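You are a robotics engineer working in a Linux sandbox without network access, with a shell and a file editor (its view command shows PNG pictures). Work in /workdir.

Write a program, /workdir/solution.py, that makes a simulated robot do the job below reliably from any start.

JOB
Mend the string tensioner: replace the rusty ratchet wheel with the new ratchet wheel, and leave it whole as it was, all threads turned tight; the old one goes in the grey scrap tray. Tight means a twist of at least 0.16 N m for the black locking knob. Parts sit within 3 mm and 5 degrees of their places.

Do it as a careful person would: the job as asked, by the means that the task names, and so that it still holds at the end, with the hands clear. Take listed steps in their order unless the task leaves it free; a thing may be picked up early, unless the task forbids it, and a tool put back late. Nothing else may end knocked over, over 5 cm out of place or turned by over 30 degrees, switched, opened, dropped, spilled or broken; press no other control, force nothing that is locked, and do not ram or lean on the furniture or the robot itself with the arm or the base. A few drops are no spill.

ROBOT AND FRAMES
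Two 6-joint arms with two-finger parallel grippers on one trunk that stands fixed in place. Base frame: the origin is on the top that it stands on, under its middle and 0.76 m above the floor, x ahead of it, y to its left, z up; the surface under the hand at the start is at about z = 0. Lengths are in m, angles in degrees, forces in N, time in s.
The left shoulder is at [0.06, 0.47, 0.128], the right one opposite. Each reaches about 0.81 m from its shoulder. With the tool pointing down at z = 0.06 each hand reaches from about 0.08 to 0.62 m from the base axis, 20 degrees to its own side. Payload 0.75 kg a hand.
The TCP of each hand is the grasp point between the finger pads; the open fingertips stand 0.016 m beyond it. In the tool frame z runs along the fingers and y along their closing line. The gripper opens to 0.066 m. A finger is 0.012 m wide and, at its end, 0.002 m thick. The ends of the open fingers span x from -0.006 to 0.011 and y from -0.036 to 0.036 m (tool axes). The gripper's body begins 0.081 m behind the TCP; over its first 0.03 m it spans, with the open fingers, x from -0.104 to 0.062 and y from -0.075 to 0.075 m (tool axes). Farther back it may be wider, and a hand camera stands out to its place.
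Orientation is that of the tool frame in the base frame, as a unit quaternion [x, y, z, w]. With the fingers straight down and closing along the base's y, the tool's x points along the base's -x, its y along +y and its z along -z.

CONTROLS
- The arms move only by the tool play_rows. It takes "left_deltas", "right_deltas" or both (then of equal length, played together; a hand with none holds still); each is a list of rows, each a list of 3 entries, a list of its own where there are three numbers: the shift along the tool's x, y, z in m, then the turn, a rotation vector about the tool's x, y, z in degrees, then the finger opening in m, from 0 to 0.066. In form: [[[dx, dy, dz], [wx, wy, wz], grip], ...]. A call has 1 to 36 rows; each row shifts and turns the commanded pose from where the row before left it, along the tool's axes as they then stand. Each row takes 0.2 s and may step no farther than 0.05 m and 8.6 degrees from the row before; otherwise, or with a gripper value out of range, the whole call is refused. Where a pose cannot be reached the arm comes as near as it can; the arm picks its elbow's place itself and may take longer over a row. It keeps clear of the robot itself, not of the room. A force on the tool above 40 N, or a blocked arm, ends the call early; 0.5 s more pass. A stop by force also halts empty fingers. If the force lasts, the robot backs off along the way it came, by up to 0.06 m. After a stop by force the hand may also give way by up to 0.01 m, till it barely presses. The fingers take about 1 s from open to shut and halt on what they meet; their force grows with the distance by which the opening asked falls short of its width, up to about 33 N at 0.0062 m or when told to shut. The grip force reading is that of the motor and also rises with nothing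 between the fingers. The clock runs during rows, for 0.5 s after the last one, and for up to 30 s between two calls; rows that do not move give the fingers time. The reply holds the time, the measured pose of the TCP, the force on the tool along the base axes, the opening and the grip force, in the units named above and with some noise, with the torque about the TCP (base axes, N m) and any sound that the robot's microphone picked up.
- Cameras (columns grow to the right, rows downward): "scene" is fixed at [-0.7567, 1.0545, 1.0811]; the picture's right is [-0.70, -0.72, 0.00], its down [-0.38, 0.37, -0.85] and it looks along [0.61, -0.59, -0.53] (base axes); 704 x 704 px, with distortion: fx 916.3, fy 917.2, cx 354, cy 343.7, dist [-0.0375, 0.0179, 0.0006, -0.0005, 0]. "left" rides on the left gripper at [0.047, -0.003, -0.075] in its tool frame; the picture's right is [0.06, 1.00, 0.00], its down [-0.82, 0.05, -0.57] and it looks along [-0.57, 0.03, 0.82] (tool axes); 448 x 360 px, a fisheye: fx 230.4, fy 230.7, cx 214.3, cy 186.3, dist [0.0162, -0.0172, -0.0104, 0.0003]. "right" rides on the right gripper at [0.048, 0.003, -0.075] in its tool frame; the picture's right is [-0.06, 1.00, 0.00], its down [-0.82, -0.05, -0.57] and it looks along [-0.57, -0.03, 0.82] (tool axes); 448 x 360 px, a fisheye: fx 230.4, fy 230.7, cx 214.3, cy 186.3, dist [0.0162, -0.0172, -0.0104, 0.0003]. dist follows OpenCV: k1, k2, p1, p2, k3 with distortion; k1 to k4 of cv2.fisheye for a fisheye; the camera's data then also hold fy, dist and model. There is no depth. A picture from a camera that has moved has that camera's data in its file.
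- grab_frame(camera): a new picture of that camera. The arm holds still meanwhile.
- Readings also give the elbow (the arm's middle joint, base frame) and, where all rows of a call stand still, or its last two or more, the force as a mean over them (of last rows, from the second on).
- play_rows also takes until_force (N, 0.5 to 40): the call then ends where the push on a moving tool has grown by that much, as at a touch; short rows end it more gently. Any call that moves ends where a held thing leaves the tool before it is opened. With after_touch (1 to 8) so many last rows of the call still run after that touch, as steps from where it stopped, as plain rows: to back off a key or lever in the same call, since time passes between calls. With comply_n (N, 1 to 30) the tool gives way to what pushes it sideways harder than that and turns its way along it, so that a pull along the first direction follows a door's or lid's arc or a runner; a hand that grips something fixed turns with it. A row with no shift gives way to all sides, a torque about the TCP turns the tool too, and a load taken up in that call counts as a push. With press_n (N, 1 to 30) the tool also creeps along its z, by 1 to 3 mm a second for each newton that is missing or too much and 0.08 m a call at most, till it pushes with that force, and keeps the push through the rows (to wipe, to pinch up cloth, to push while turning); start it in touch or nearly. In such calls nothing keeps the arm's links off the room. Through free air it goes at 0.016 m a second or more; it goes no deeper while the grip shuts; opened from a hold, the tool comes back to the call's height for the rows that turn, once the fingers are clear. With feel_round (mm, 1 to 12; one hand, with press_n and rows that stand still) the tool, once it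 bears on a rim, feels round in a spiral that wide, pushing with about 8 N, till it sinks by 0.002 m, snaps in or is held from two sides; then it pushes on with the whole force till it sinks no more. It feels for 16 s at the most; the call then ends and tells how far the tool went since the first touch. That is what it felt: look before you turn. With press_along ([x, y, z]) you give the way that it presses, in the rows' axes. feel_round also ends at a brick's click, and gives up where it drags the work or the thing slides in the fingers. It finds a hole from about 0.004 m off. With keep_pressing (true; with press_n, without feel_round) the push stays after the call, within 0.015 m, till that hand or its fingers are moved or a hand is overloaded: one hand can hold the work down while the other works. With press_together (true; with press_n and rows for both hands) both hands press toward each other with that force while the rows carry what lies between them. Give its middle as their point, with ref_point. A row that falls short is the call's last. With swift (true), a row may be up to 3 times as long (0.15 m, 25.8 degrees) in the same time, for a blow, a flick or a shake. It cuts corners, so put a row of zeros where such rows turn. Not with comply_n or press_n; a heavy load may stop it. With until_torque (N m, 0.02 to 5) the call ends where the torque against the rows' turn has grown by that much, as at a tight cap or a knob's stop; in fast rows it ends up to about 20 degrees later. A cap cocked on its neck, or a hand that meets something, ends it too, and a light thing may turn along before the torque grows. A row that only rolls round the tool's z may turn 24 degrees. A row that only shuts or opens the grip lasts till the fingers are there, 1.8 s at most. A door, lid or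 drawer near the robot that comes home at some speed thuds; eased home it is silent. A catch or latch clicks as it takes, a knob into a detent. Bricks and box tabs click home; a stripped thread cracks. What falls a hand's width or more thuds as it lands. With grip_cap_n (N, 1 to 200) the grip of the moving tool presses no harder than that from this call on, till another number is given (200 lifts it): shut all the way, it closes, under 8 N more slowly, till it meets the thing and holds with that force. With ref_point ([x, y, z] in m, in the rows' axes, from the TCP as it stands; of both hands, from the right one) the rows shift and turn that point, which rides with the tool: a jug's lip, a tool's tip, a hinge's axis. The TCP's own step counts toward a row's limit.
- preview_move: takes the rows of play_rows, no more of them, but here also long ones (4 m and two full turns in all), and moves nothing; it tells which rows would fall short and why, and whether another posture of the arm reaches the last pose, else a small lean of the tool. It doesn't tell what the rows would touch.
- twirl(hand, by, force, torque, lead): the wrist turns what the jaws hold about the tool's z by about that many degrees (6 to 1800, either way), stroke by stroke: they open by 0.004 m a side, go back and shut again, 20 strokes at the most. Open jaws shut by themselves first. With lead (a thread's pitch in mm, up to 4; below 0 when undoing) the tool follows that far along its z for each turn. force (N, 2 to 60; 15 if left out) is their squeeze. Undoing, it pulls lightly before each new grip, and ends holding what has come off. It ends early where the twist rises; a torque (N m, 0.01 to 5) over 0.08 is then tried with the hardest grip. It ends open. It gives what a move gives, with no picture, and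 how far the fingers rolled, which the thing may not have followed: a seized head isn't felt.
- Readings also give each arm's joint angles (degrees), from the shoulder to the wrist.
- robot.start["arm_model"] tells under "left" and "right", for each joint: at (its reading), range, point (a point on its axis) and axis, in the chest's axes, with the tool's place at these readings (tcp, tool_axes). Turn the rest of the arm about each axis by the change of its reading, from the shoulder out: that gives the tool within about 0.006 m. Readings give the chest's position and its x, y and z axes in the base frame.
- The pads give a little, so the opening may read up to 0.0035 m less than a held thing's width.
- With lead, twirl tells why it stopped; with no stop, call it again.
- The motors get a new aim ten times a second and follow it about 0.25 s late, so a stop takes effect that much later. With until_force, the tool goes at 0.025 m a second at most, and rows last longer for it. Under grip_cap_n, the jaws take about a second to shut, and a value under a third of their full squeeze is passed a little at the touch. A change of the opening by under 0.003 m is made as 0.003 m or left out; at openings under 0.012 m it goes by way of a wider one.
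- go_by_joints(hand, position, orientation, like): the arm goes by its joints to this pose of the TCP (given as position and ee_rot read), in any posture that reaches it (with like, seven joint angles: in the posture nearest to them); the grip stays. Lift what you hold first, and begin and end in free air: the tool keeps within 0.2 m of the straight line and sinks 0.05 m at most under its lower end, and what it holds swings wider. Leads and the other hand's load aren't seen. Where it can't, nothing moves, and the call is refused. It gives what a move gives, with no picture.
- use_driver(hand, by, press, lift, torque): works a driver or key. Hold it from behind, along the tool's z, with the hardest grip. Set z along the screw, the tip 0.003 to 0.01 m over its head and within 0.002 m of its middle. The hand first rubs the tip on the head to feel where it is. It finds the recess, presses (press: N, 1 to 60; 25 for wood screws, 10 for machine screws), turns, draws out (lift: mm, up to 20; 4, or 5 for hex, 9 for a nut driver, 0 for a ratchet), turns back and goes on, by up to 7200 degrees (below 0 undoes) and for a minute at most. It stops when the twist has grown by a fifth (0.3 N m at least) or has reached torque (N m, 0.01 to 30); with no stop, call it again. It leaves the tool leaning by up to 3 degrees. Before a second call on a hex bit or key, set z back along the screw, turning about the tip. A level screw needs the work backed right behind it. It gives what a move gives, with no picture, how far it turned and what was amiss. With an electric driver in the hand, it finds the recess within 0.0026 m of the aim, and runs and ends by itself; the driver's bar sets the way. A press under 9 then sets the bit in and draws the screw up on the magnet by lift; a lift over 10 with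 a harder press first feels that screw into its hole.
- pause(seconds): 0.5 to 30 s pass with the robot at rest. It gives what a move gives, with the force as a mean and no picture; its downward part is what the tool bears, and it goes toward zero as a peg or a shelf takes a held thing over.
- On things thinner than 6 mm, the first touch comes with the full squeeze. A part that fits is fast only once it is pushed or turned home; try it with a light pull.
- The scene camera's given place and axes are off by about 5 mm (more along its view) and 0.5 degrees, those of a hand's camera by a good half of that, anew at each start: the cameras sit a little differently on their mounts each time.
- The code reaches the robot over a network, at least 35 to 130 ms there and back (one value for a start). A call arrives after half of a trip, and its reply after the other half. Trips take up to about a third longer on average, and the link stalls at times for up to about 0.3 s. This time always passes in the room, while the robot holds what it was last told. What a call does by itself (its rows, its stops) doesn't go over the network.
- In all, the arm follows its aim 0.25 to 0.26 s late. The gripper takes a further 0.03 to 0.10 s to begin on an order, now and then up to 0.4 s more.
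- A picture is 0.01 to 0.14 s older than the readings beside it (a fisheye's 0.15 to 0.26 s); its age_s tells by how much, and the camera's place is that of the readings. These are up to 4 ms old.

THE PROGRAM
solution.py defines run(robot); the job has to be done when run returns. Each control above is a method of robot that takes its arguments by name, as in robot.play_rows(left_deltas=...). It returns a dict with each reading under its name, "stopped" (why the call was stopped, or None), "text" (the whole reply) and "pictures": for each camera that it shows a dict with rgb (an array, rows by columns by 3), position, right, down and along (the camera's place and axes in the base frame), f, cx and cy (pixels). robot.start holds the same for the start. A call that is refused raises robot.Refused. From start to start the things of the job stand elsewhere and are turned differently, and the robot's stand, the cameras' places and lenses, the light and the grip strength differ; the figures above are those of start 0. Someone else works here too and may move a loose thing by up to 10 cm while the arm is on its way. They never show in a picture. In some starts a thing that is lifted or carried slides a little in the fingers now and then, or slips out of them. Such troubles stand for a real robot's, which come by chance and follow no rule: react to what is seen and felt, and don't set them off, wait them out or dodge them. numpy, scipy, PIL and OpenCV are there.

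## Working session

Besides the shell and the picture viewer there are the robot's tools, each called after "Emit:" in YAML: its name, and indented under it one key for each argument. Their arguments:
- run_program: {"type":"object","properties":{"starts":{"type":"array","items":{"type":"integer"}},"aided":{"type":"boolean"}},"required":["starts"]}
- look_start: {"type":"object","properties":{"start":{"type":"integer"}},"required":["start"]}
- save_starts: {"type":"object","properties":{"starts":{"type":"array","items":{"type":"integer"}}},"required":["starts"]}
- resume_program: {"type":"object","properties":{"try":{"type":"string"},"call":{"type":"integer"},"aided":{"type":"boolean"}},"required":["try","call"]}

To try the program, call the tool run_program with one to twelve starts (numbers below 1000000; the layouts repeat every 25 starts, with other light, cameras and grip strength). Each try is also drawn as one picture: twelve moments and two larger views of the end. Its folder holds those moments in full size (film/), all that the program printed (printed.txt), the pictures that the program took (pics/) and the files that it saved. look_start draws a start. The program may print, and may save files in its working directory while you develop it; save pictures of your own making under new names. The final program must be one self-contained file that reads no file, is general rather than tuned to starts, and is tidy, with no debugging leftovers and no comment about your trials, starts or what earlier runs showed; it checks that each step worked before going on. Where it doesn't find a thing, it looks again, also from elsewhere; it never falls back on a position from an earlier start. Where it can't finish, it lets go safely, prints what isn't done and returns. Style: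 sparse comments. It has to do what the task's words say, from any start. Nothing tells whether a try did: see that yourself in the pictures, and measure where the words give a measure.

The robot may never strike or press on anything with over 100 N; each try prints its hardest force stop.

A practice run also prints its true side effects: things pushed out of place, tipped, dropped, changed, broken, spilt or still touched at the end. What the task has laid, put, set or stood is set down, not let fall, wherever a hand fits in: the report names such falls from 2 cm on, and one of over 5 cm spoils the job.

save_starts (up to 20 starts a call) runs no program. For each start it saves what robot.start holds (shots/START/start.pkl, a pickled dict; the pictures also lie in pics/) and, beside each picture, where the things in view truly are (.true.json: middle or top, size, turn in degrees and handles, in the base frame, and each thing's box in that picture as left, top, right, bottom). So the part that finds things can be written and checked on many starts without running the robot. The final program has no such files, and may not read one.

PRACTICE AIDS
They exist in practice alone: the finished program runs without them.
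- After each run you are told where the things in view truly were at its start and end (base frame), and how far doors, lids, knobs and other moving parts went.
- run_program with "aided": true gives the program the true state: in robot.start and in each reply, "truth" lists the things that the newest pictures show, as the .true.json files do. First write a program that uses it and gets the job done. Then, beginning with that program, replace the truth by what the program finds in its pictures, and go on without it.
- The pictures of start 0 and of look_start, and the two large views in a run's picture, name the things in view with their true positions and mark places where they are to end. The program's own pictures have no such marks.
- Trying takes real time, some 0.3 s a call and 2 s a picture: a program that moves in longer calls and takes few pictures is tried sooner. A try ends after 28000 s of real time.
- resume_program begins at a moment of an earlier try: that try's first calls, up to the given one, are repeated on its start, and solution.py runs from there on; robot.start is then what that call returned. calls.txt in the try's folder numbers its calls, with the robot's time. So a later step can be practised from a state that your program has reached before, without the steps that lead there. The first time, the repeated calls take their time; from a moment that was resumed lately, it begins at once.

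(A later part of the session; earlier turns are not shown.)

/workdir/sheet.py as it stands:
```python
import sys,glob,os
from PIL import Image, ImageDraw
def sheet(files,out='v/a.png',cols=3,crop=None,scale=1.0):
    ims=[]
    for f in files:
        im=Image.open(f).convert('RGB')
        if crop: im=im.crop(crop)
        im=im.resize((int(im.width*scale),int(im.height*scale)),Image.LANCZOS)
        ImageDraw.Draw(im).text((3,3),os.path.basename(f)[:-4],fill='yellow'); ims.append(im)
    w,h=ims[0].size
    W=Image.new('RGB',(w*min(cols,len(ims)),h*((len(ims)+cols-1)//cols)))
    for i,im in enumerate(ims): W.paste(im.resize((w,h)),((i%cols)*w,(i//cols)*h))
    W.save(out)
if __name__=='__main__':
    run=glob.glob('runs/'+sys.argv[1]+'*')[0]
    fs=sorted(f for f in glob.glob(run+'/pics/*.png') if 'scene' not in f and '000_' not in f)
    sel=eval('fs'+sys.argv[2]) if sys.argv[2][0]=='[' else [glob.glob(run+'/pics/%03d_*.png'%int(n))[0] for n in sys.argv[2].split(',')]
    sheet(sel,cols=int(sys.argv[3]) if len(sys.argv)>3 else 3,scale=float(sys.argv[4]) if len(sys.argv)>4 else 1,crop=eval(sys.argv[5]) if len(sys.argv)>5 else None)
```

Emit:
run_program:
  starts: [136,137,138,139,140,141,142,143,144,145,146,147]

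```text
start 136: the program ran to its end; ended at 677 s after 370 calls; force stops 0; side effects: none; picture: runs/052_start136/film.png
truly, at the start (base frame, m): tensioner base middle [0.246, -0.001, 0.061], turned -100.0 degrees; new ratchet wheel middle [0.245, 0.28, 0.014], turned -2.0 degrees; brass drum half middle [0.246, -0.001, 0.052], turned -100.0 degrees; blue drum half middle [0.246, -0.001, 0.066], turned -100.0 degrees; white nylon collar middle [0.246, -0.001, 0.081], turned -100.0 degrees; red hand wheel middle [0.246, -0.001, 0.098], turned -100.0 degrees; black locking knob middle [0.246, -0.001, 0.12], turned -100.0 degrees; rusty ratchet wheel middle [0.246, -0.001, 0.038], turned -100.0 degrees; winder scrap top [0.24, -0.3, 0.004], turned -77.0 degrees; tensioner leaflet middle [0.475, -0.072, 0.133], turned -95.0 degrees; grey scrap tray middle [0.24, -0.3, 0.016], turned -77.0 degrees; string hook middle [0.353, 0.603, 0.006], turned 96.0 degrees; stringing awl middle [0.346, 0.667, 0.006], turned 70.0 degrees; purple racket string middle [0.59, 0.457, 0.001]; torn-off packet strip middle [0.565, 0.664, 0.0], its own corners [[0.614, 0.639, 0.0], [0.619, 0.658, 0.0], [0.515, 0.688, 0.0], [0.51, 0.67, 0.0]], 100% lying open; clipper lever middle [0.458, 0.772, 0.013], turned to -0.0 degrees (shut 0.0, open 16.0)
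truly, at the end (base frame, m): tensioner base middle [0.246, -0.001, 0.061], turned -100.0 degrees; new ratchet wheel middle [0.246, -0.001, 0.038], turned -114.0 degrees; brass drum half middle [0.246, -0.001, 0.052], turned -100.0 degrees; blue drum half middle [0.246, -0.001, 0.066], turned -100.0 degrees; white nylon collar middle [0.246, -0.001, 0.081], turned -100.0 degrees; red hand wheel middle [0.247, -0.001, 0.098], turned -101.0 degrees; black locking knob middle [0.246, -0.001, 0.12], turned -130.0 degrees; rusty ratchet wheel middle [0.239, -0.299, 0.012], turned -167.0 degrees; winder scrap top [0.24, -0.3, 0.004], turned -77.0 degrees; grey scrap tray middle [0.24, -0.3, 0.016], turned -77.0 degrees; spare part board middle [0.207, 0.228, 0.01], turned -73.0 degrees; string hook middle [0.353, 0.603, 0.006], turned 96.0 degrees; stringing awl middle [0.346, 0.667, 0.006], turned 70.0 degrees; tensioner leaflet middle [0.475, -0.072, 0.133], turned -95.0 degrees; purple racket string middle [0.59, 0.457, 0.001]
truly, parts that move: clipper lever turns from 0 (shut) to 16 (open) degrees: -0 at the start, -0 to -0 on the way, -0 at the end
The tensioner is mended.

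start 137: the program ran to its end; ended at 735 s after 413 calls; force stops 0; side effects: none; picture: runs/052_start137/film.png
truly, at the start (base frame, m): tensioner base middle [0.195, -0.133, 0.061], turned -123.0 degrees; new ratchet wheel middle [0.151, 0.239, 0.016], turned -132.0 degrees; brass drum half middle [0.195, -0.133, 0.052], turned -123.0 degrees; blue drum half middle [0.195, -0.133, 0.066], turned -123.0 degrees; white nylon collar middle [0.195, -0.133, 0.081], turned -123.0 degrees; red hand wheel middle [0.195, -0.133, 0.098], turned -123.0 degrees; black locking knob middle [0.195, -0.133, 0.12], turned -123.0 degrees; rusty ratchet wheel middle [0.195, -0.133, 0.038], turned -123.0 degrees; winder scrap top [0.24, -0.352, 0.004], turned -77.0 degrees; string hook middle [0.303, 0.553, 0.006], turned 96.0 degrees; stringing awl middle [0.296, 0.617, 0.006], turned 70.0 degrees; grey scrap tray middle [0.24, -0.352, 0.016], turned -77.0 degrees; purple racket string middle [0.54, 0.407, 0.001]; torn-off packet strip middle [0.514, 0.614, 0.0], its own corners [[0.563, 0.59, 0.0], [0.569, 0.608, 0.0], [0.465, 0.638, 0.0], [0.46, 0.62, 0.0]], 100% lying open; clipper lever middle [0.408, 0.722, 0.013], turned to -0.0 degrees (shut 0.0, open 16.0); nail clipper middle [0.409, 0.72, 0.005], turned 107.0 degrees
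truly, at the end (base frame, m): tensioner base middle [0.195, -0.133, 0.061], turned -124.0 degrees; new ratchet wheel middle [0.195, -0.134, 0.038], turned 0.0 degrees; brass drum half middle [0.195, -0.133, 0.052], turned -123.0 degrees; blue drum half middle [0.195, -0.133, 0.066], turned -123.0 degrees; white nylon collar middle [0.195, -0.134, 0.081], turned -101.0 degrees; red hand wheel middle [0.195, -0.133, 0.098], turned -124.0 degrees; black locking knob middle [0.195, -0.133, 0.12], turned -174.0 degrees; rusty ratchet wheel middle [0.238, -0.352, 0.012], turned -166.0 degrees; winder scrap top [0.24, -0.352, 0.004], turned -77.0 degrees; grey scrap tray middle [0.24, -0.352, 0.016], turned -77.0 degrees; spare part board middle [0.148, 0.209, 0.01], turned -70.0 degrees; string hook middle [0.303, 0.553, 0.006], turned 96.0 degrees; stringing awl middle [0.296, 0.617, 0.006], turned 70.0 degrees; tensioner leaflet middle [0.434, -0.091, 0.133], turned -91.0 degrees; purple racket string middle [0.54, 0.407, 0.001]; torn-off packet strip middle [0.514, 0.614, 0.0], its own corners [[0.563, 0.59, 0.0], [0.569, 0.608, 0.0], [0.465, 0.638, 0.0], [0.46, 0.62, 0.0]], 100% lying open
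truly, parts that move: clipper lever turns from 0 (shut) to 16 (open) degrees: -0 at the start, -0 to -0 on the way, -0 at the end
The tensioner is mended.

start 138: the program ran to its end; ended at 721 s after 417 calls; force stops 0; side effects: none; picture: runs/052_start138/film.png
truly, at the start (base frame, m): tensioner base middle [0.195, -0.065, 0.061], turned -109.0 degrees; new ratchet wheel middle [0.275, 0.186, 0.015], turned 0.0 degrees; brass drum half middle [0.195, -0.065, 0.052], turned -109.0 degrees; blue drum half middle [0.195, -0.065, 0.066], turned -109.0 degrees; white nylon collar middle [0.195, -0.065, 0.081], turned -109.0 degrees; red hand wheel middle [0.195, -0.065, 0.098], turned -109.0 degrees; black locking knob middle [0.195, -0.065, 0.12], turned -109.0 degrees; rusty ratchet wheel middle [0.195, -0.065, 0.038], turned -109.0 degrees; winder scrap top [0.367, -0.31, 0.004], turned -68.0 degrees; grey scrap tray middle [0.367, -0.31, 0.016], turned -68.0 degrees; string hook middle [0.453, 0.553, 0.006], turned 96.0 degrees; stringing awl middle [0.446, 0.617, 0.006], turned 70.0 degrees; tensioner leaflet middle [0.56, -0.119, 0.133], turned -88.0 degrees; clipper lever middle [0.558, 0.722, 0.013], turned to -0.0 degrees (shut 0.0, open 16.0); nail clipper middle [0.559, 0.72, 0.005], turned 107.0 degrees; purple racket string middle [0.69, 0.407, 0.001]
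truly, at the end (base frame, m): tensioner base middle [0.195, -0.065, 0.061], turned -109.0 degrees; new ratchet wheel middle [0.196, -0.066, 0.038], turned -35.0 degrees; brass drum half middle [0.196, -0.065, 0.052], turned -109.0 degrees; blue drum half middle [0.196, -0.066, 0.066], turned -101.0 degrees; white nylon collar middle [0.195, -0.066, 0.081], turned -109.0 degrees; red hand wheel middle [0.196, -0.066, 0.098], turned -108.0 degrees; black locking knob middle [0.195, -0.065, 0.12], turned -133.0 degrees; rusty ratchet wheel middle [0.369, -0.31, 0.012], turned -157.0 degrees; winder scrap top [0.367, -0.31, 0.004], turned -68.0 degrees; grey scrap tray middle [0.367, -0.31, 0.016], turned -68.0 degrees; spare part board middle [0.308, 0.154, 0.01], turned -81.0 degrees; tensioner leaflet middle [0.56, -0.119, 0.133], turned -88.0 degrees
truly, parts that move: clipper lever turns from 0 (shut) to 16 (open) degrees: -0 at the start, -0 to -0 on the way, -0 at the end
The tensioner is mended.

start 139: the program ran to its end; ended at 757 s after 402 calls; force stops 0; side effects: none; picture: runs/052_start139/film.png
truly, at the start (base frame, m): tensioner base middle [0.233, 0.03, 0.061], turned -97.0 degrees; new ratchet wheel middle [0.292, 0.231, 0.015], turned 58.0 degrees; brass drum half middle [0.233, 0.03, 0.052], turned -97.0 degrees; blue drum half middle [0.233, 0.03, 0.066], turned -97.0 degrees; white nylon collar middle [0.233, 0.03, 0.081], turned -97.0 degrees; red hand wheel middle [0.233, 0.03, 0.098], turned -97.0 degrees; black locking knob middle [0.233, 0.03, 0.12], turned -97.0 degrees; rusty ratchet wheel middle [0.233, 0.03, 0.038], turned -97.0 degrees; winder scrap top [0.292, -0.267, 0.004], turned -68.0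 degrees; grey scrap tray middle [0.292, -0.267, 0.016], turned -68.0 degrees; spare part board middle [0.231, 0.243, 0.01], turned -55.0 degrees; tensioner leaflet middle [0.524, -0.069, 0.133], turned -90.0 degrees
truly, at the end (base frame, m): tensioner base middle [0.233, 0.03, 0.061], turned -97.0 degrees; new ratchet wheel middle [0.234, 0.03, 0.038], turned -18.0 degrees; brass drum half middle [0.234, 0.03, 0.052], turned -98.0 degrees; blue drum half middle [0.233, 0.03, 0.066], turned -97.0 degrees; white nylon collar middle [0.233, 0.03, 0.081], turned -97.0 degrees; red hand wheel middle [0.234, 0.03, 0.098], turned -97.0 degrees; black locking knob middle [0.233, 0.03, 0.12], turned -163.0 degrees; rusty ratchet wheel middle [0.292, -0.266, 0.012], turned -159.0 degrees; winder scrap top [0.292, -0.267, 0.004], turned -68.0 degrees; spare part board middle [0.231, 0.243, 0.01], turned -55.0 degrees; grey scrap tray middle [0.292, -0.267, 0.016], turned -68.0 degrees; string hook middle [0.403, 0.603, 0.006], turned 96.0 degrees; stringing awl middle [0.396, 0.667, 0.006], turned 70.0 degrees
The tensioner is mended.

start 140: the program ran to its end; ended at 839 s after 461 calls; force stops 0; side effects: none; picture: runs/052_start140/film.png
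truly, at the start (base frame, m): tensioner base middle [0.183, 0.042, 0.061], turned -101.0 degrees; new ratchet wheel middle [0.143, 0.269, 0.013], turned 62.0 degrees; brass drum half middle [0.183, 0.042, 0.052], turned -101.0 degrees; blue drum half middle [0.183, 0.042, 0.066], turned -101.0 degrees; white nylon collar middle [0.183, 0.042, 0.081], turned -101.0 degrees; red hand wheel middle [0.183, 0.042, 0.098], turned -101.0 degrees; black locking knob middle [0.183, 0.042, 0.12], turned -101.0 degrees; rusty ratchet wheel middle [0.183, 0.042, 0.038], turned -101.0 degrees; winder scrap top [0.157, -0.296, 0.004], turned -109.0 degrees; tensioner leaflet middle [0.389, -0.145, 0.133], turned -88.0 degrees; purple racket string middle [0.49, 0.457, 0.001]; grey scrap tray middle [0.157, -0.296, 0.016], turned -109.0 degrees; string hook middle [0.253, 0.603, 0.006], turned 96.0 degrees; torn-off packet strip middle [0.464, 0.664, 0.0], its own corners [[0.513, 0.64, 0.0], [0.519, 0.658, 0.0], [0.415, 0.688, 0.0], [0.41, 0.67, 0.0]], 100% lying open; stringing awl middle [0.246, 0.667, 0.006], turned 70.0 degrees; green-grip racket middle [0.549, 0.345, 0.011], turned 86.0 degrees
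truly, at the end (base frame, m): tensioner base middle [0.183, 0.043, 0.061], turned -101.0 degrees; new ratchet wheel middle [0.183, 0.042, 0.038], turned -87.0 degrees; brass drum half middle [0.183, 0.042, 0.052], turned -100.0 degrees; blue drum half middle [0.183, 0.042, 0.066], turned -101.0 degrees; white nylon collar middle [0.183, 0.042, 0.081], turned -102.0 degrees; red hand wheel middle [0.183, 0.042, 0.098], turned -101.0 degrees; black locking knob middle [0.183, 0.043, 0.12], turned -167.0 degrees; rusty ratchet wheel middle [0.158, -0.294, 0.012], turned 161.0 degrees; winder scrap top [0.157, -0.296, 0.004], turned -109.0 degrees; grey scrap tray middle [0.157, -0.296, 0.016], turned -109.0 degrees; spare part board middle [0.105, 0.223, 0.01], turned -107.0 degrees; tensioner leaflet middle [0.389, -0.145, 0.133], turned -88.0 degrees; green-grip racket middle [0.549, 0.345, 0.011], turned 86.0 degrees
Trying again: the new ratchet wheel is held askew.
The tensioner is mended.

start 141: the program ran to its end; ended at 797 s after 445 calls; force stops 0; side effects: none; picture: runs/052_start141/film.png
truly, at the start (base frame, m): tensioner base middle [0.166, -0.082, 0.061], turned -118.0 degrees; new ratchet wheel middle [0.238, 0.144, 0.016], turned -15.0 degrees; brass drum half middle [0.166, -0.082, 0.052], turned -118.0 degrees; blue drum half middle [0.166, -0.082, 0.066], turned -118.0 degrees; white nylon collar middle [0.166, -0.082, 0.081], turned -118.0 degrees; red hand wheel middle [0.166, -0.082, 0.098], turned -118.0 degrees; black locking knob middle [0.166, -0.082, 0.12], turned -118.0 degrees; rusty ratchet wheel middle [0.166, -0.082, 0.038], turned -118.0 degrees; winder scrap top [0.231, -0.394, 0.004], turned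 -117.0 degrees; grey scrap tray middle [0.231, -0.394, 0.016], turned -117.0 degrees; string hook middle [0.353, 0.553, 0.006], turned 96.0 degrees; stringing awl middle [0.346, 0.617, 0.006], turned 70.0 degrees; tensioner leaflet middle [0.455, -0.209, 0.133], turned -89.0 degrees; purple racket string middle [0.59, 0.407, 0.001]; torn-off packet strip middle [0.565, 0.614, 0.0], its own corners [[0.614, 0.589, 0.0], [0.619, 0.608, 0.0], [0.515, 0.638, 0.0], [0.51, 0.62, 0.0]], 100% lying open
truly, at the end (base frame, m): tensioner base middle [0.166, -0.083, 0.061], turned -119.0 degrees; new ratchet wheel middle [0.166, -0.082, 0.038], turned 100.0 degrees; brass drum half middle [0.167, -0.083, 0.052], turned -111.0 degrees; blue drum half middle [0.166, -0.082, 0.066], turned -118.0 degrees; white nylon collar middle [0.166, -0.082, 0.081], turned -119.0 degrees; red hand wheel middle [0.166, -0.083, 0.098], turned -119.0 degrees; black locking knob middle [0.166, -0.083, 0.12], turned -173.0 degrees; rusty ratchet wheel middle [0.231, -0.394, 0.012], turned 156.0 degrees; winder scrap top [0.231, -0.394, 0.004], turned -117.0 degrees; grey scrap tray middle [0.231, -0.394, 0.016], turned -117.0 degrees; spare part board middle [0.205, 0.154, 0.01], turned -69.0 degrees; string hook middle [0.353, 0.553, 0.006], turned 96.0 degrees; tensioner leaflet middle [0.455, -0.209, 0.133], turned -89.0 degrees; stringing awl middle [0.346, 0.617, 0.006], turned 70.0 degrees; purple racket string middle [0.59, 0.407, 0.001]
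Trying again: the new ratchet wheel is not where it should be.
The tensioner is mended.

start 142: the program ran to its end; ended at 683 s after 368 calls; force stops 0; side effects: none; picture: runs/052_start142/film.png
truly, at the start (base frame, m): tensioner base middle [0.306, -0.106, 0.061], turned -128.0 degrees; new ratchet wheel middle [0.295, 0.156, 0.014], turned 71.0 degrees; brass drum half middle [0.306, -0.106, 0.052], turned -128.0 degrees; blue drum half middle [0.306, -0.106, 0.066], turned -128.0 degrees; white nylon collar middle [0.306, -0.106, 0.081], turned -128.0 degrees; red hand wheel middle [0.306, -0.106, 0.098], turned -128.0 degrees; black locking knob middle [0.306, -0.106, 0.12], turned -128.0 degrees; rusty ratchet wheel middle [0.306, -0.106, 0.038], turned -128.0 degrees; winder scrap top [0.334, -0.359, 0.004], turned -99.0 degrees; grey scrap tray middle [0.334, -0.359, 0.016], turned -99.0 degrees; string hook middle [0.453, 0.553, 0.006], turned 96.0 degrees; stringing awl middle [0.446, 0.617, 0.006], turned 70.0 degrees; tensioner leaflet middle [0.587, -0.086, 0.133], turned -82.0 degrees; purple racket string middle [0.69, 0.407, 0.001]; spare part board middle [0.265, 0.198, 0.01], turned -63.0 degrees; torn-off packet strip middle [0.665, 0.614, 0.0], its own corners [[0.714, 0.589, 0.0], [0.719, 0.608, 0.0], [0.615, 0.638, 0.0], [0.61, 0.62, 0.0]], 100% lying open
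truly, at the end (base frame, m): tensioner base middle [0.306, -0.106, 0.061], turned -128.0 degrees; new ratchet wheel middle [0.306, -0.106, 0.038], turned 68.0 degrees; brass drum half middle [0.306, -0.106, 0.052], turned -128.0 degrees; blue drum half middle [0.307, -0.106, 0.066], turned -128.0 degrees; white nylon collar middle [0.306, -0.106, 0.081], turned -128.0 degrees; red hand wheel middle [0.307, -0.106, 0.098], turned -128.0 degrees; black locking knob middle [0.306, -0.106, 0.12], turned -156.0 degrees; rusty ratchet wheel middle [0.336, -0.358, 0.012], turned 171.0 degrees; winder scrap top [0.334, -0.359, 0.004], turned -99.0 degrees; grey scrap tray middle [0.334, -0.359, 0.016], turned -99.0 degrees; spare part board middle [0.265, 0.198, 0.01], turned -63.0 degrees; stringing awl middle [0.446, 0.617, 0.006], turned 70.0 degrees; string hook middle [0.453, 0.553, 0.006], turned 96.0 degrees
The tensioner is mended.

start 143: the program ran to its end; ended at 730 s after 431 calls; force stops 0; side effects: none; picture: runs/052_start143/film.png
truly, at the start (base frame, m): tensioner base middle [0.219, -0.142, 0.061], turned -87.0 degrees; new ratchet wheel middle [0.286, 0.18, 0.015], turned 177.0 degrees; brass drum half middle [0.219, -0.142, 0.052], turned -87.0 degrees; blue drum half middle [0.219, -0.142, 0.066], turned -87.0 degrees; white nylon collar middle [0.219, -0.142, 0.081], turned -87.0 degrees; red hand wheel middle [0.219, -0.142, 0.098], turned -87.0 degrees; black locking knob middle [0.219, -0.142, 0.12], turned -87.0 degrees; rusty ratchet wheel middle [0.219, -0.142, 0.038], turned -87.0 degrees; winder scrap top [0.348, -0.333, 0.004], turned -83.0 degrees; string hook middle [0.403, 0.553, 0.006], turned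 96.0 degrees; grey scrap tray middle [0.348, -0.333, 0.016], turned -83.0 degrees; stringing awl middle [0.396, 0.617, 0.006], turned 70.0 degrees; purple racket string middle [0.64, 0.407, 0.001]; tensioner leaflet middle [0.538, -0.195, 0.133], turned -88.0 degrees; torn-off packet strip middle [0.614, 0.614, 0.0], its own corners [[0.663, 0.59, 0.0], [0.669, 0.608, 0.0], [0.565, 0.638, 0.0], [0.56, 0.62, 0.0]], 100% lying open; clipper lever middle [0.508, 0.722, 0.013], turned to -0.0 degrees (shut 0.0, open 16.0)
truly, at the end (base frame, m): tensioner base middle [0.219, -0.143, 0.061], turned -87.0 degrees; new ratchet wheel middle [0.22, -0.142, 0.038], turned 160.0 degrees; brass drum half middle [0.22, -0.142, 0.052], turned -87.0 degrees; blue drum half middle [0.22, -0.143, 0.066], turned -101.0 degrees; white nylon collar middle [0.22, -0.143, 0.081], turned -87.0 degrees; red hand wheel middle [0.22, -0.142, 0.098], turned -88.0 degrees; black locking knob middle [0.219, -0.143, 0.12], turned -77.0 degrees; rusty ratchet wheel middle [0.348, -0.333, 0.012], turned -173.0 degrees; winder scrap top [0.348, -0.333, 0.004], turned -83.0 degrees; spare part board middle [0.252, 0.226, 0.01], turned -104.0 degrees; grey scrap tray middle [0.348, -0.333, 0.016], turned -83.0 degrees; string hook middle [0.403, 0.553, 0.006], turned 96.0 degrees; stringing awl middle [0.396, 0.617, 0.006], turned 70.0 degrees; tensioner leaflet middle [0.538, -0.195, 0.133], turned -88.0 degrees
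truly, parts that move: clipper lever turns from 0 (shut) to 16 (open) degrees: -0 at the start, -0 to -0 on the way, -0 at the end
The tensioner is mended.

start 144: the program ran to its end; ended at 689 s after 389 calls; force stops 0; side effects: none; picture: runs/052_start144/film.png
truly, at the start (base frame, m): tensioner base middle [0.237, 0.041, 0.061], turned -56.0 degrees; new ratchet wheel middle [0.275, 0.28, 0.016], turned 35.0 degrees; brass drum half middle [0.237, 0.041, 0.052], turned -56.0 degrees; blue drum half middle [0.237, 0.041, 0.066], turned -56.0 degrees; white nylon collar middle [0.237, 0.041, 0.081], turned -56.0 degrees; red hand wheel middle [0.237, 0.041, 0.098], turned -56.0 degrees; black locking knob middle [0.237, 0.041, 0.12], turned -56.0 degrees; rusty ratchet wheel middle [0.237, 0.041, 0.038], turned -56.0 degrees; winder scrap top [0.293, -0.277, 0.004], turned -62.0 degrees; grey scrap tray middle [0.293, -0.277, 0.016], turned -62.0 degrees; tensioner leaflet middle [0.513, -0.025, 0.133], turned -88.0 degrees; spare part board middle [0.256, 0.247, 0.01], turned -90.0 degrees
truly, at the end (base frame, m): tensioner base middle [0.237, 0.041, 0.061], turned -56.0 degrees; new ratchet wheel middle [0.237, 0.041, 0.038], turned 71.0 degrees; brass drum half middle [0.237, 0.041, 0.052], turned -49.0 degrees; blue drum half middle [0.237, 0.041, 0.066], turned -70.0 degrees; white nylon collar middle [0.237, 0.041, 0.081], turned -56.0 degrees; red hand wheel middle [0.237, 0.041, 0.098], turned -55.0 degrees; black locking knob middle [0.237, 0.041, 0.12], turned -91.0 degrees; rusty ratchet wheel middle [0.293, -0.275, 0.012], turned -152.0 degrees; winder scrap top [0.293, -0.277, 0.004], turned -62.0 degrees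; grey scrap tray middle [0.293, -0.277, 0.016], turned -62.0 degrees; spare part board middle [0.256, 0.247, 0.01], turned -90.0 degrees; string hook middle [0.403, 0.603, 0.006], turned 96.0 degrees; stringing awl middle [0.396, 0.667, 0.006], turned 70.0 degrees
The tensioner is mended.

start 145: the program ran to its end; ended at 692 s after 378 calls; force stops 0; side effects: none; picture: runs/052_start145/film.png
truly, at the start (base frame, m): tensioner base middle [0.219, -0.024, 0.061], turned -42.0 degrees; new ratchet wheel middle [0.242, 0.274, 0.015], turned 38.0 degrees; brass drum half middle [0.219, -0.024, 0.052], turned -42.0 degrees; blue drum half middle [0.219, -0.024, 0.066], turned -42.0 degrees; white nylon collar middle [0.219, -0.024, 0.081], turned -42.0 degrees; red hand wheel middle [0.219, -0.024, 0.098], turned -42.0 degrees; black locking knob middle [0.219, -0.024, 0.12], turned -42.0 degrees; rusty ratchet wheel middle [0.219, -0.024, 0.038], turned -42.0 degrees; winder scrap top [0.32, -0.33, 0.004], turned -72.0 degrees; grey scrap tray middle [0.32, -0.33, 0.016], turned -72.0 degrees; string hook middle [0.403, 0.603, 0.006], turned 96.0 degrees; stringing awl middle [0.396, 0.667, 0.006], turned 70.0 degrees; spare part board middle [0.264, 0.231, 0.01], turned -87.0 degrees; tensioner leaflet middle [0.542, -0.142, 0.133], turned -80.0 degrees
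truly, at the end (base frame, m): tensioner base middle [0.219, -0.024, 0.061], turned -42.0 degrees; new ratchet wheel middle [0.219, -0.025, 0.038], turned 49.0 degrees; brass drum half middle [0.219, -0.024, 0.052], turned -51.0 degrees; blue drum half middle [0.219, -0.024, 0.066], turned -45.0 degrees; white nylon collar middle [0.219, -0.024, 0.081], turned -35.0 degrees; red hand wheel middle [0.219, -0.024, 0.098], turned -43.0 degrees; black locking knob middle [0.219, -0.024, 0.12], turned 0.0 degrees; rusty ratchet wheel middle [0.316, -0.328, 0.012], turned -163.0 degrees; winder scrap top [0.32, -0.33, 0.004], turned -72.0 degrees; grey scrap tray middle [0.32, -0.33, 0.016], turned -72.0 degrees; spare part board middle [0.264, 0.23, 0.01], turned -87.0 degrees; string hook middle [0.403, 0.603, 0.006], turned 96.0 degrees; stringing awl middle [0.396, 0.667, 0.006], turned 70.0 degrees; tensioner leaflet middle [0.542, -0.142, 0.133], turned -80.0 degrees
The tensioner is mended.

start 146: the program ran to its end; ended at 697 s after 397 calls; force stops 0; side effects: none; picture: runs/052_start146/film.png
truly, at the start (base frame, m): tensioner base middle [0.197, -0.03, 0.061], turned -113.0 degrees; new ratchet wheel middle [0.208, 0.231, 0.015], turned -77.0 degrees; brass drum half middle [0.197, -0.03, 0.052], turned -113.0 degrees; blue drum half middle [0.197, -0.03, 0.066], turned -113.0 degrees; white nylon collar middle [0.197, -0.03, 0.081], turned -113.0 degrees; red hand wheel middle [0.197, -0.03, 0.098], turned -113.0 degrees; black locking knob middle [0.197, -0.03, 0.12], turned -113.0 degrees; rusty ratchet wheel middle [0.197, -0.03, 0.038], turned -113.0 degrees; winder scrap top [0.298, -0.289, 0.004], turned -68.0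 degrees; grey scrap tray middle [0.298, -0.289, 0.016], turned -68.0 degrees; string hook middle [0.403, 0.603, 0.006], turned 96.0 degrees; stringing awl middle [0.396, 0.667, 0.006], turned 70.0 degrees; purple racket string middle [0.64, 0.457, 0.001]; spare part board middle [0.23, 0.272, 0.01], turned -93.0 degrees; torn-off packet strip middle [0.614, 0.664, 0.0], its own corners [[0.663, 0.64, 0.0], [0.669, 0.658, 0.0], [0.565, 0.688, 0.0], [0.56, 0.67, 0.0]], 100% lying open; clipper lever middle [0.508, 0.772, 0.013], turned to -0.0 degrees (shut 0.0, open 16.0)
truly, at the end (base frame, m): tensioner base middle [0.197, -0.03, 0.061], turned -113.0 degrees; new ratchet wheel middle [0.197, -0.03, 0.038], turned -53.0 degrees; brass drum half middle [0.197, -0.031, 0.052], turned -112.0 degrees; blue drum half middle [0.197, -0.031, 0.066], turned -112.0 degrees; white nylon collar middle [0.197, -0.03, 0.081], turned -114.0 degrees; red hand wheel middle [0.197, -0.031, 0.098], turned -113.0 degrees; black locking knob middle [0.197, -0.03, 0.12], turned -155.0 degrees; rusty ratchet wheel middle [0.299, -0.288, 0.012], turned -158.0 degrees; winder scrap top [0.298, -0.289, 0.004], turned -68.0 degrees; spare part board middle [0.23, 0.272, 0.01], turned -93.0 degrees; grey scrap tray middle [0.298, -0.289, 0.016], turned -68.0 degrees; string hook middle [0.403, 0.603, 0.006], turned 96.0 degrees; stringing awl middle [0.396, 0.667, 0.006], turned 70.0 degrees
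truly, parts that move: clipper lever turns from 0 (shut) to 16 (open) degrees: -0 at the start, -0 to -0 on the way, -0 at the end
The tensioner is mended.

start 147: the program ran to its end; ended at 807 s after 431 calls; force stops 0; side effects: none; picture: runs/052_start147/film.png
truly, at the start (base frame, m): tensioner base middle [0.148, -0.068, 0.061], turned -79.0 degrees; new ratchet wheel middle [0.198, 0.281, 0.016], turned -96.0 degrees; brass drum half middle [0.148, -0.068, 0.052], turned -79.0 degrees; blue drum half middle [0.148, -0.068, 0.066], turned -79.0 degrees; white nylon collar middle [0.148, -0.068, 0.081], turned -79.0 degrees; red hand wheel middle [0.148, -0.068, 0.098], turned -79.0 degrees; black locking knob middle [0.148, -0.068, 0.12], turned -79.0 degrees; rusty ratchet wheel middle [0.148, -0.068, 0.038], turned -79.0 degrees; winder scrap top [0.215, -0.284, 0.004], turned -71.0 degrees; purple racket string middle [0.54, 0.457, 0.001]; grey scrap tray middle [0.215, -0.284, 0.016], turned -71.0 degrees; string hook middle [0.303, 0.603, 0.006], turned 96.0 degrees; tensioner leaflet middle [0.422, -0.142, 0.133], turned -86.0 degrees; stringing awl middle [0.296, 0.667, 0.006], turned 70.0 degrees; torn-off packet strip middle [0.514, 0.664, 0.0], its own corners [[0.563, 0.64, 0.0], [0.569, 0.658, 0.0], [0.465, 0.688, 0.0], [0.46, 0.67, 0.0]], 100% lying open; green-grip racket middle [0.599, 0.345, 0.011], turned 86.0 degrees
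truly, at the end (base frame, m): tensioner base middle [0.148, -0.068, 0.061], turned -79.0 degrees; new ratchet wheel middle [0.148, -0.067, 0.038], turned 112.0 degrees; brass drum half middle [0.148, -0.068, 0.052], turned -82.0 degrees; blue drum half middle [0.148, -0.067, 0.066], turned -164.0 degrees; white nylon collar middle [0.148, -0.067, 0.081], turned -82.0 degrees; red hand wheel middle [0.148, -0.067, 0.098], turned -80.0 degrees; black locking knob middle [0.148, -0.068, 0.12], turned -95.0 degrees; rusty ratchet wheel middle [0.213, -0.282, 0.012], turned -162.0 degrees; winder scrap top [0.215, -0.284, 0.004], turned -71.0 degrees; grey scrap tray middle [0.215, -0.284, 0.016], turned -71.0 degrees; spare part board middle [0.157, 0.277, 0.01], turned -71.0 degrees; tensioner leaflet middle [0.422, -0.142, 0.133], turned -86.0 degrees; purple racket string middle [0.54, 0.457, 0.001]
Trying again: the blue drum half is not where it should be.
The tensioner is mended.
```

```bash
cd /workdir; for s in 052_start140 052_start141 052_start147 046_start124 046_start127; do echo $s; ls runs/$s/pics | grep png | sed 's/.png//;s/_right/r/;s/_left/L/' | tr '\n' ' '; echo; done
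```

```text
052_start140
000L 000r 000_scene 004L 007L 009L 012L 014L 017L 019L 022L 024L 028r 031r 033r 036r 038r 041r 043r 046r 048r 055L 059L 116L 124L 127L 131L 134L 141L 146L 150L 153L 160L 165L 169L 172L 175L 182L 187L 190L 194L 197L 204L 211L 217r 220r 226r 234r 243L 249L 252L 260L 267L 270L 274L 280L 288L 295L 298L 302L 307L 313L 320L 324L 327L 330L 337L 340L 344L 347L 350L 357L 368L 378L 381L 384L 390L 394L 400L 403L 406L 412L 417L 420L 427L 429L 434L 436L 442L 444L 453L 499L 504r 507r 
052_start141
000L 000r 000_scene 004L 007L 009L 012L 014L 017L 019L 022L 024L 028r 030r 033r 036r 038r 041r 043r 046r 048r 054r 057r 124r 131r 135r 138r 145r 152r 156r 159r 166r 173r 177r 180r 186r 194r 197r 200r 207r 215r 218r 221r 228r 235r 241L 245L 248L 252L 255L 258L 262L 265L 271L 277L 282r 285r 292r 302r 306r 309r 312r 317r 324r 327r 331r 334r 338r 344r 354r 358r 361r 364r 370r 379r 385r 388r 391r 398r 409r 413r 421r 424r 427r 433r 445r 486r 489r 492r 
052_start147
000L 000r 000_scene 004L 007L 009L 012L 014L 017L 019L 022L 024L 028r 030r 033r 036r 038r 041r 043r 046r 048r 054r 057r 107r 115r 118r 121r 128r 134r 137r 140r 148r 153r 157r 160r 167r 172r 175r 179r 186r 191r 195r 198r 205r 210r 215L 219L 225L 231L 236r 239r 246r 249r 256r 260r 263r 271r 277r 281r 285r 292L 296L 299L 302L 305L 308L 312L 318L 323L 329r 332r 337r 343r 347r 351r 354r 357r 364r 367r 371r 374r 377r 382r 389r 393r 399r 402r 405r 408r 415r 420r 424r 471r 475r 478r 
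046_start124
000L 000r 000_scene 004L 007L 009L 012L 014L 017L 019L 022L 024L 028r 031r 033r 036r 038r 041r 043r 046r 048r 054r 057r 112r 120r 123r 127r 134r 141r 145r 148r 155r 160r 164r 167r 174r 181r 185r 188r 194r 202r 205r 209r 215r 223r 228L 232L 235L 241L 249L 254r 258r 270L 273L 276L 280L 283L 288r 292r 298r 301r 307r 311r 314r 320r 325r 336r 339r 342r 348r 354r 361r 364r 367r 370r 373r 377r 383r 388r 398r 401r 404r 410r 415r 423r 426r 429r 435r 440r 442r 454r 458r 495r 498r 501r 
046_start127
000L 000r 000_scene 004L 007L 009L 012L 014L 017L 019L 022L 024L 028r 031r 033r 036r 038r 041r 043r 046r 048r 054r 057r 113r 121r 125r 128r 135r 142r 146r 149r 156r 161r 164r 168r 175r 180r 184r 187r 194r 199r 203r 206r 212r 220r 225L 229L 232L 235L 245L 248L 251L 255L 258L 261L 264L 272L 274r 277r 280r 290r 297r 301r 304r 307r 310r 317r 325r 329r 331r 334r 339r 343r 346r 354r 357r 364r 367r 370r 377r 384r 395r 398r 401r 407r 414r 422r 425r 428r 434r 440r 445r 448r 451r 457r 469r 471r 476r 478r 483r 485r 491r 534r 537r 540r 
```

```bash
cd /workdir; python3 - <<'EOF'
from sheet import sheet
import glob
def f(run,n): return glob.glob(f'runs/{run}/pics/%03d_*.png'%n)[0]
L=[('052_start140',[249,252,260,274,288]),('052_start141',[241,245,262,265,306]),('052_start147',[285,292,299,323,347]),('046_start124',[235,241,254,258,273]),('046_start127',[229,235,245,261,297])]
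sheet([f(r,n) for r,ns in L for n in ns],cols=5,scale=0.62)
EOF
cmp solution.py runs/052_start147/solution.py && echo same
```

```text
same
```

View /workdir/v/a.png

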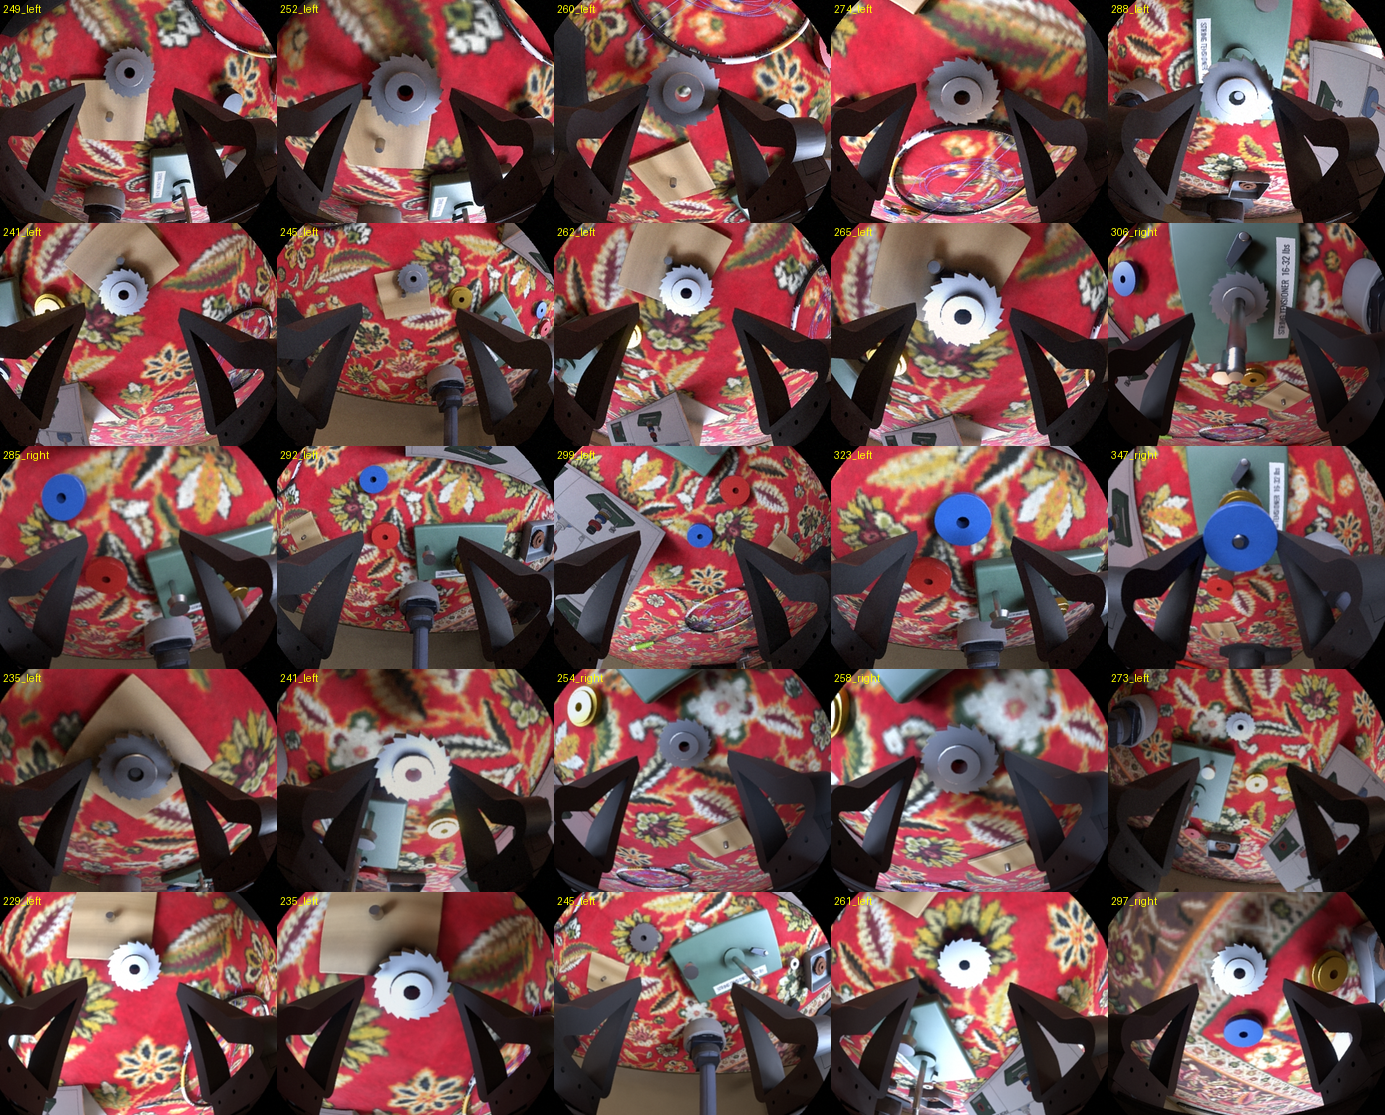

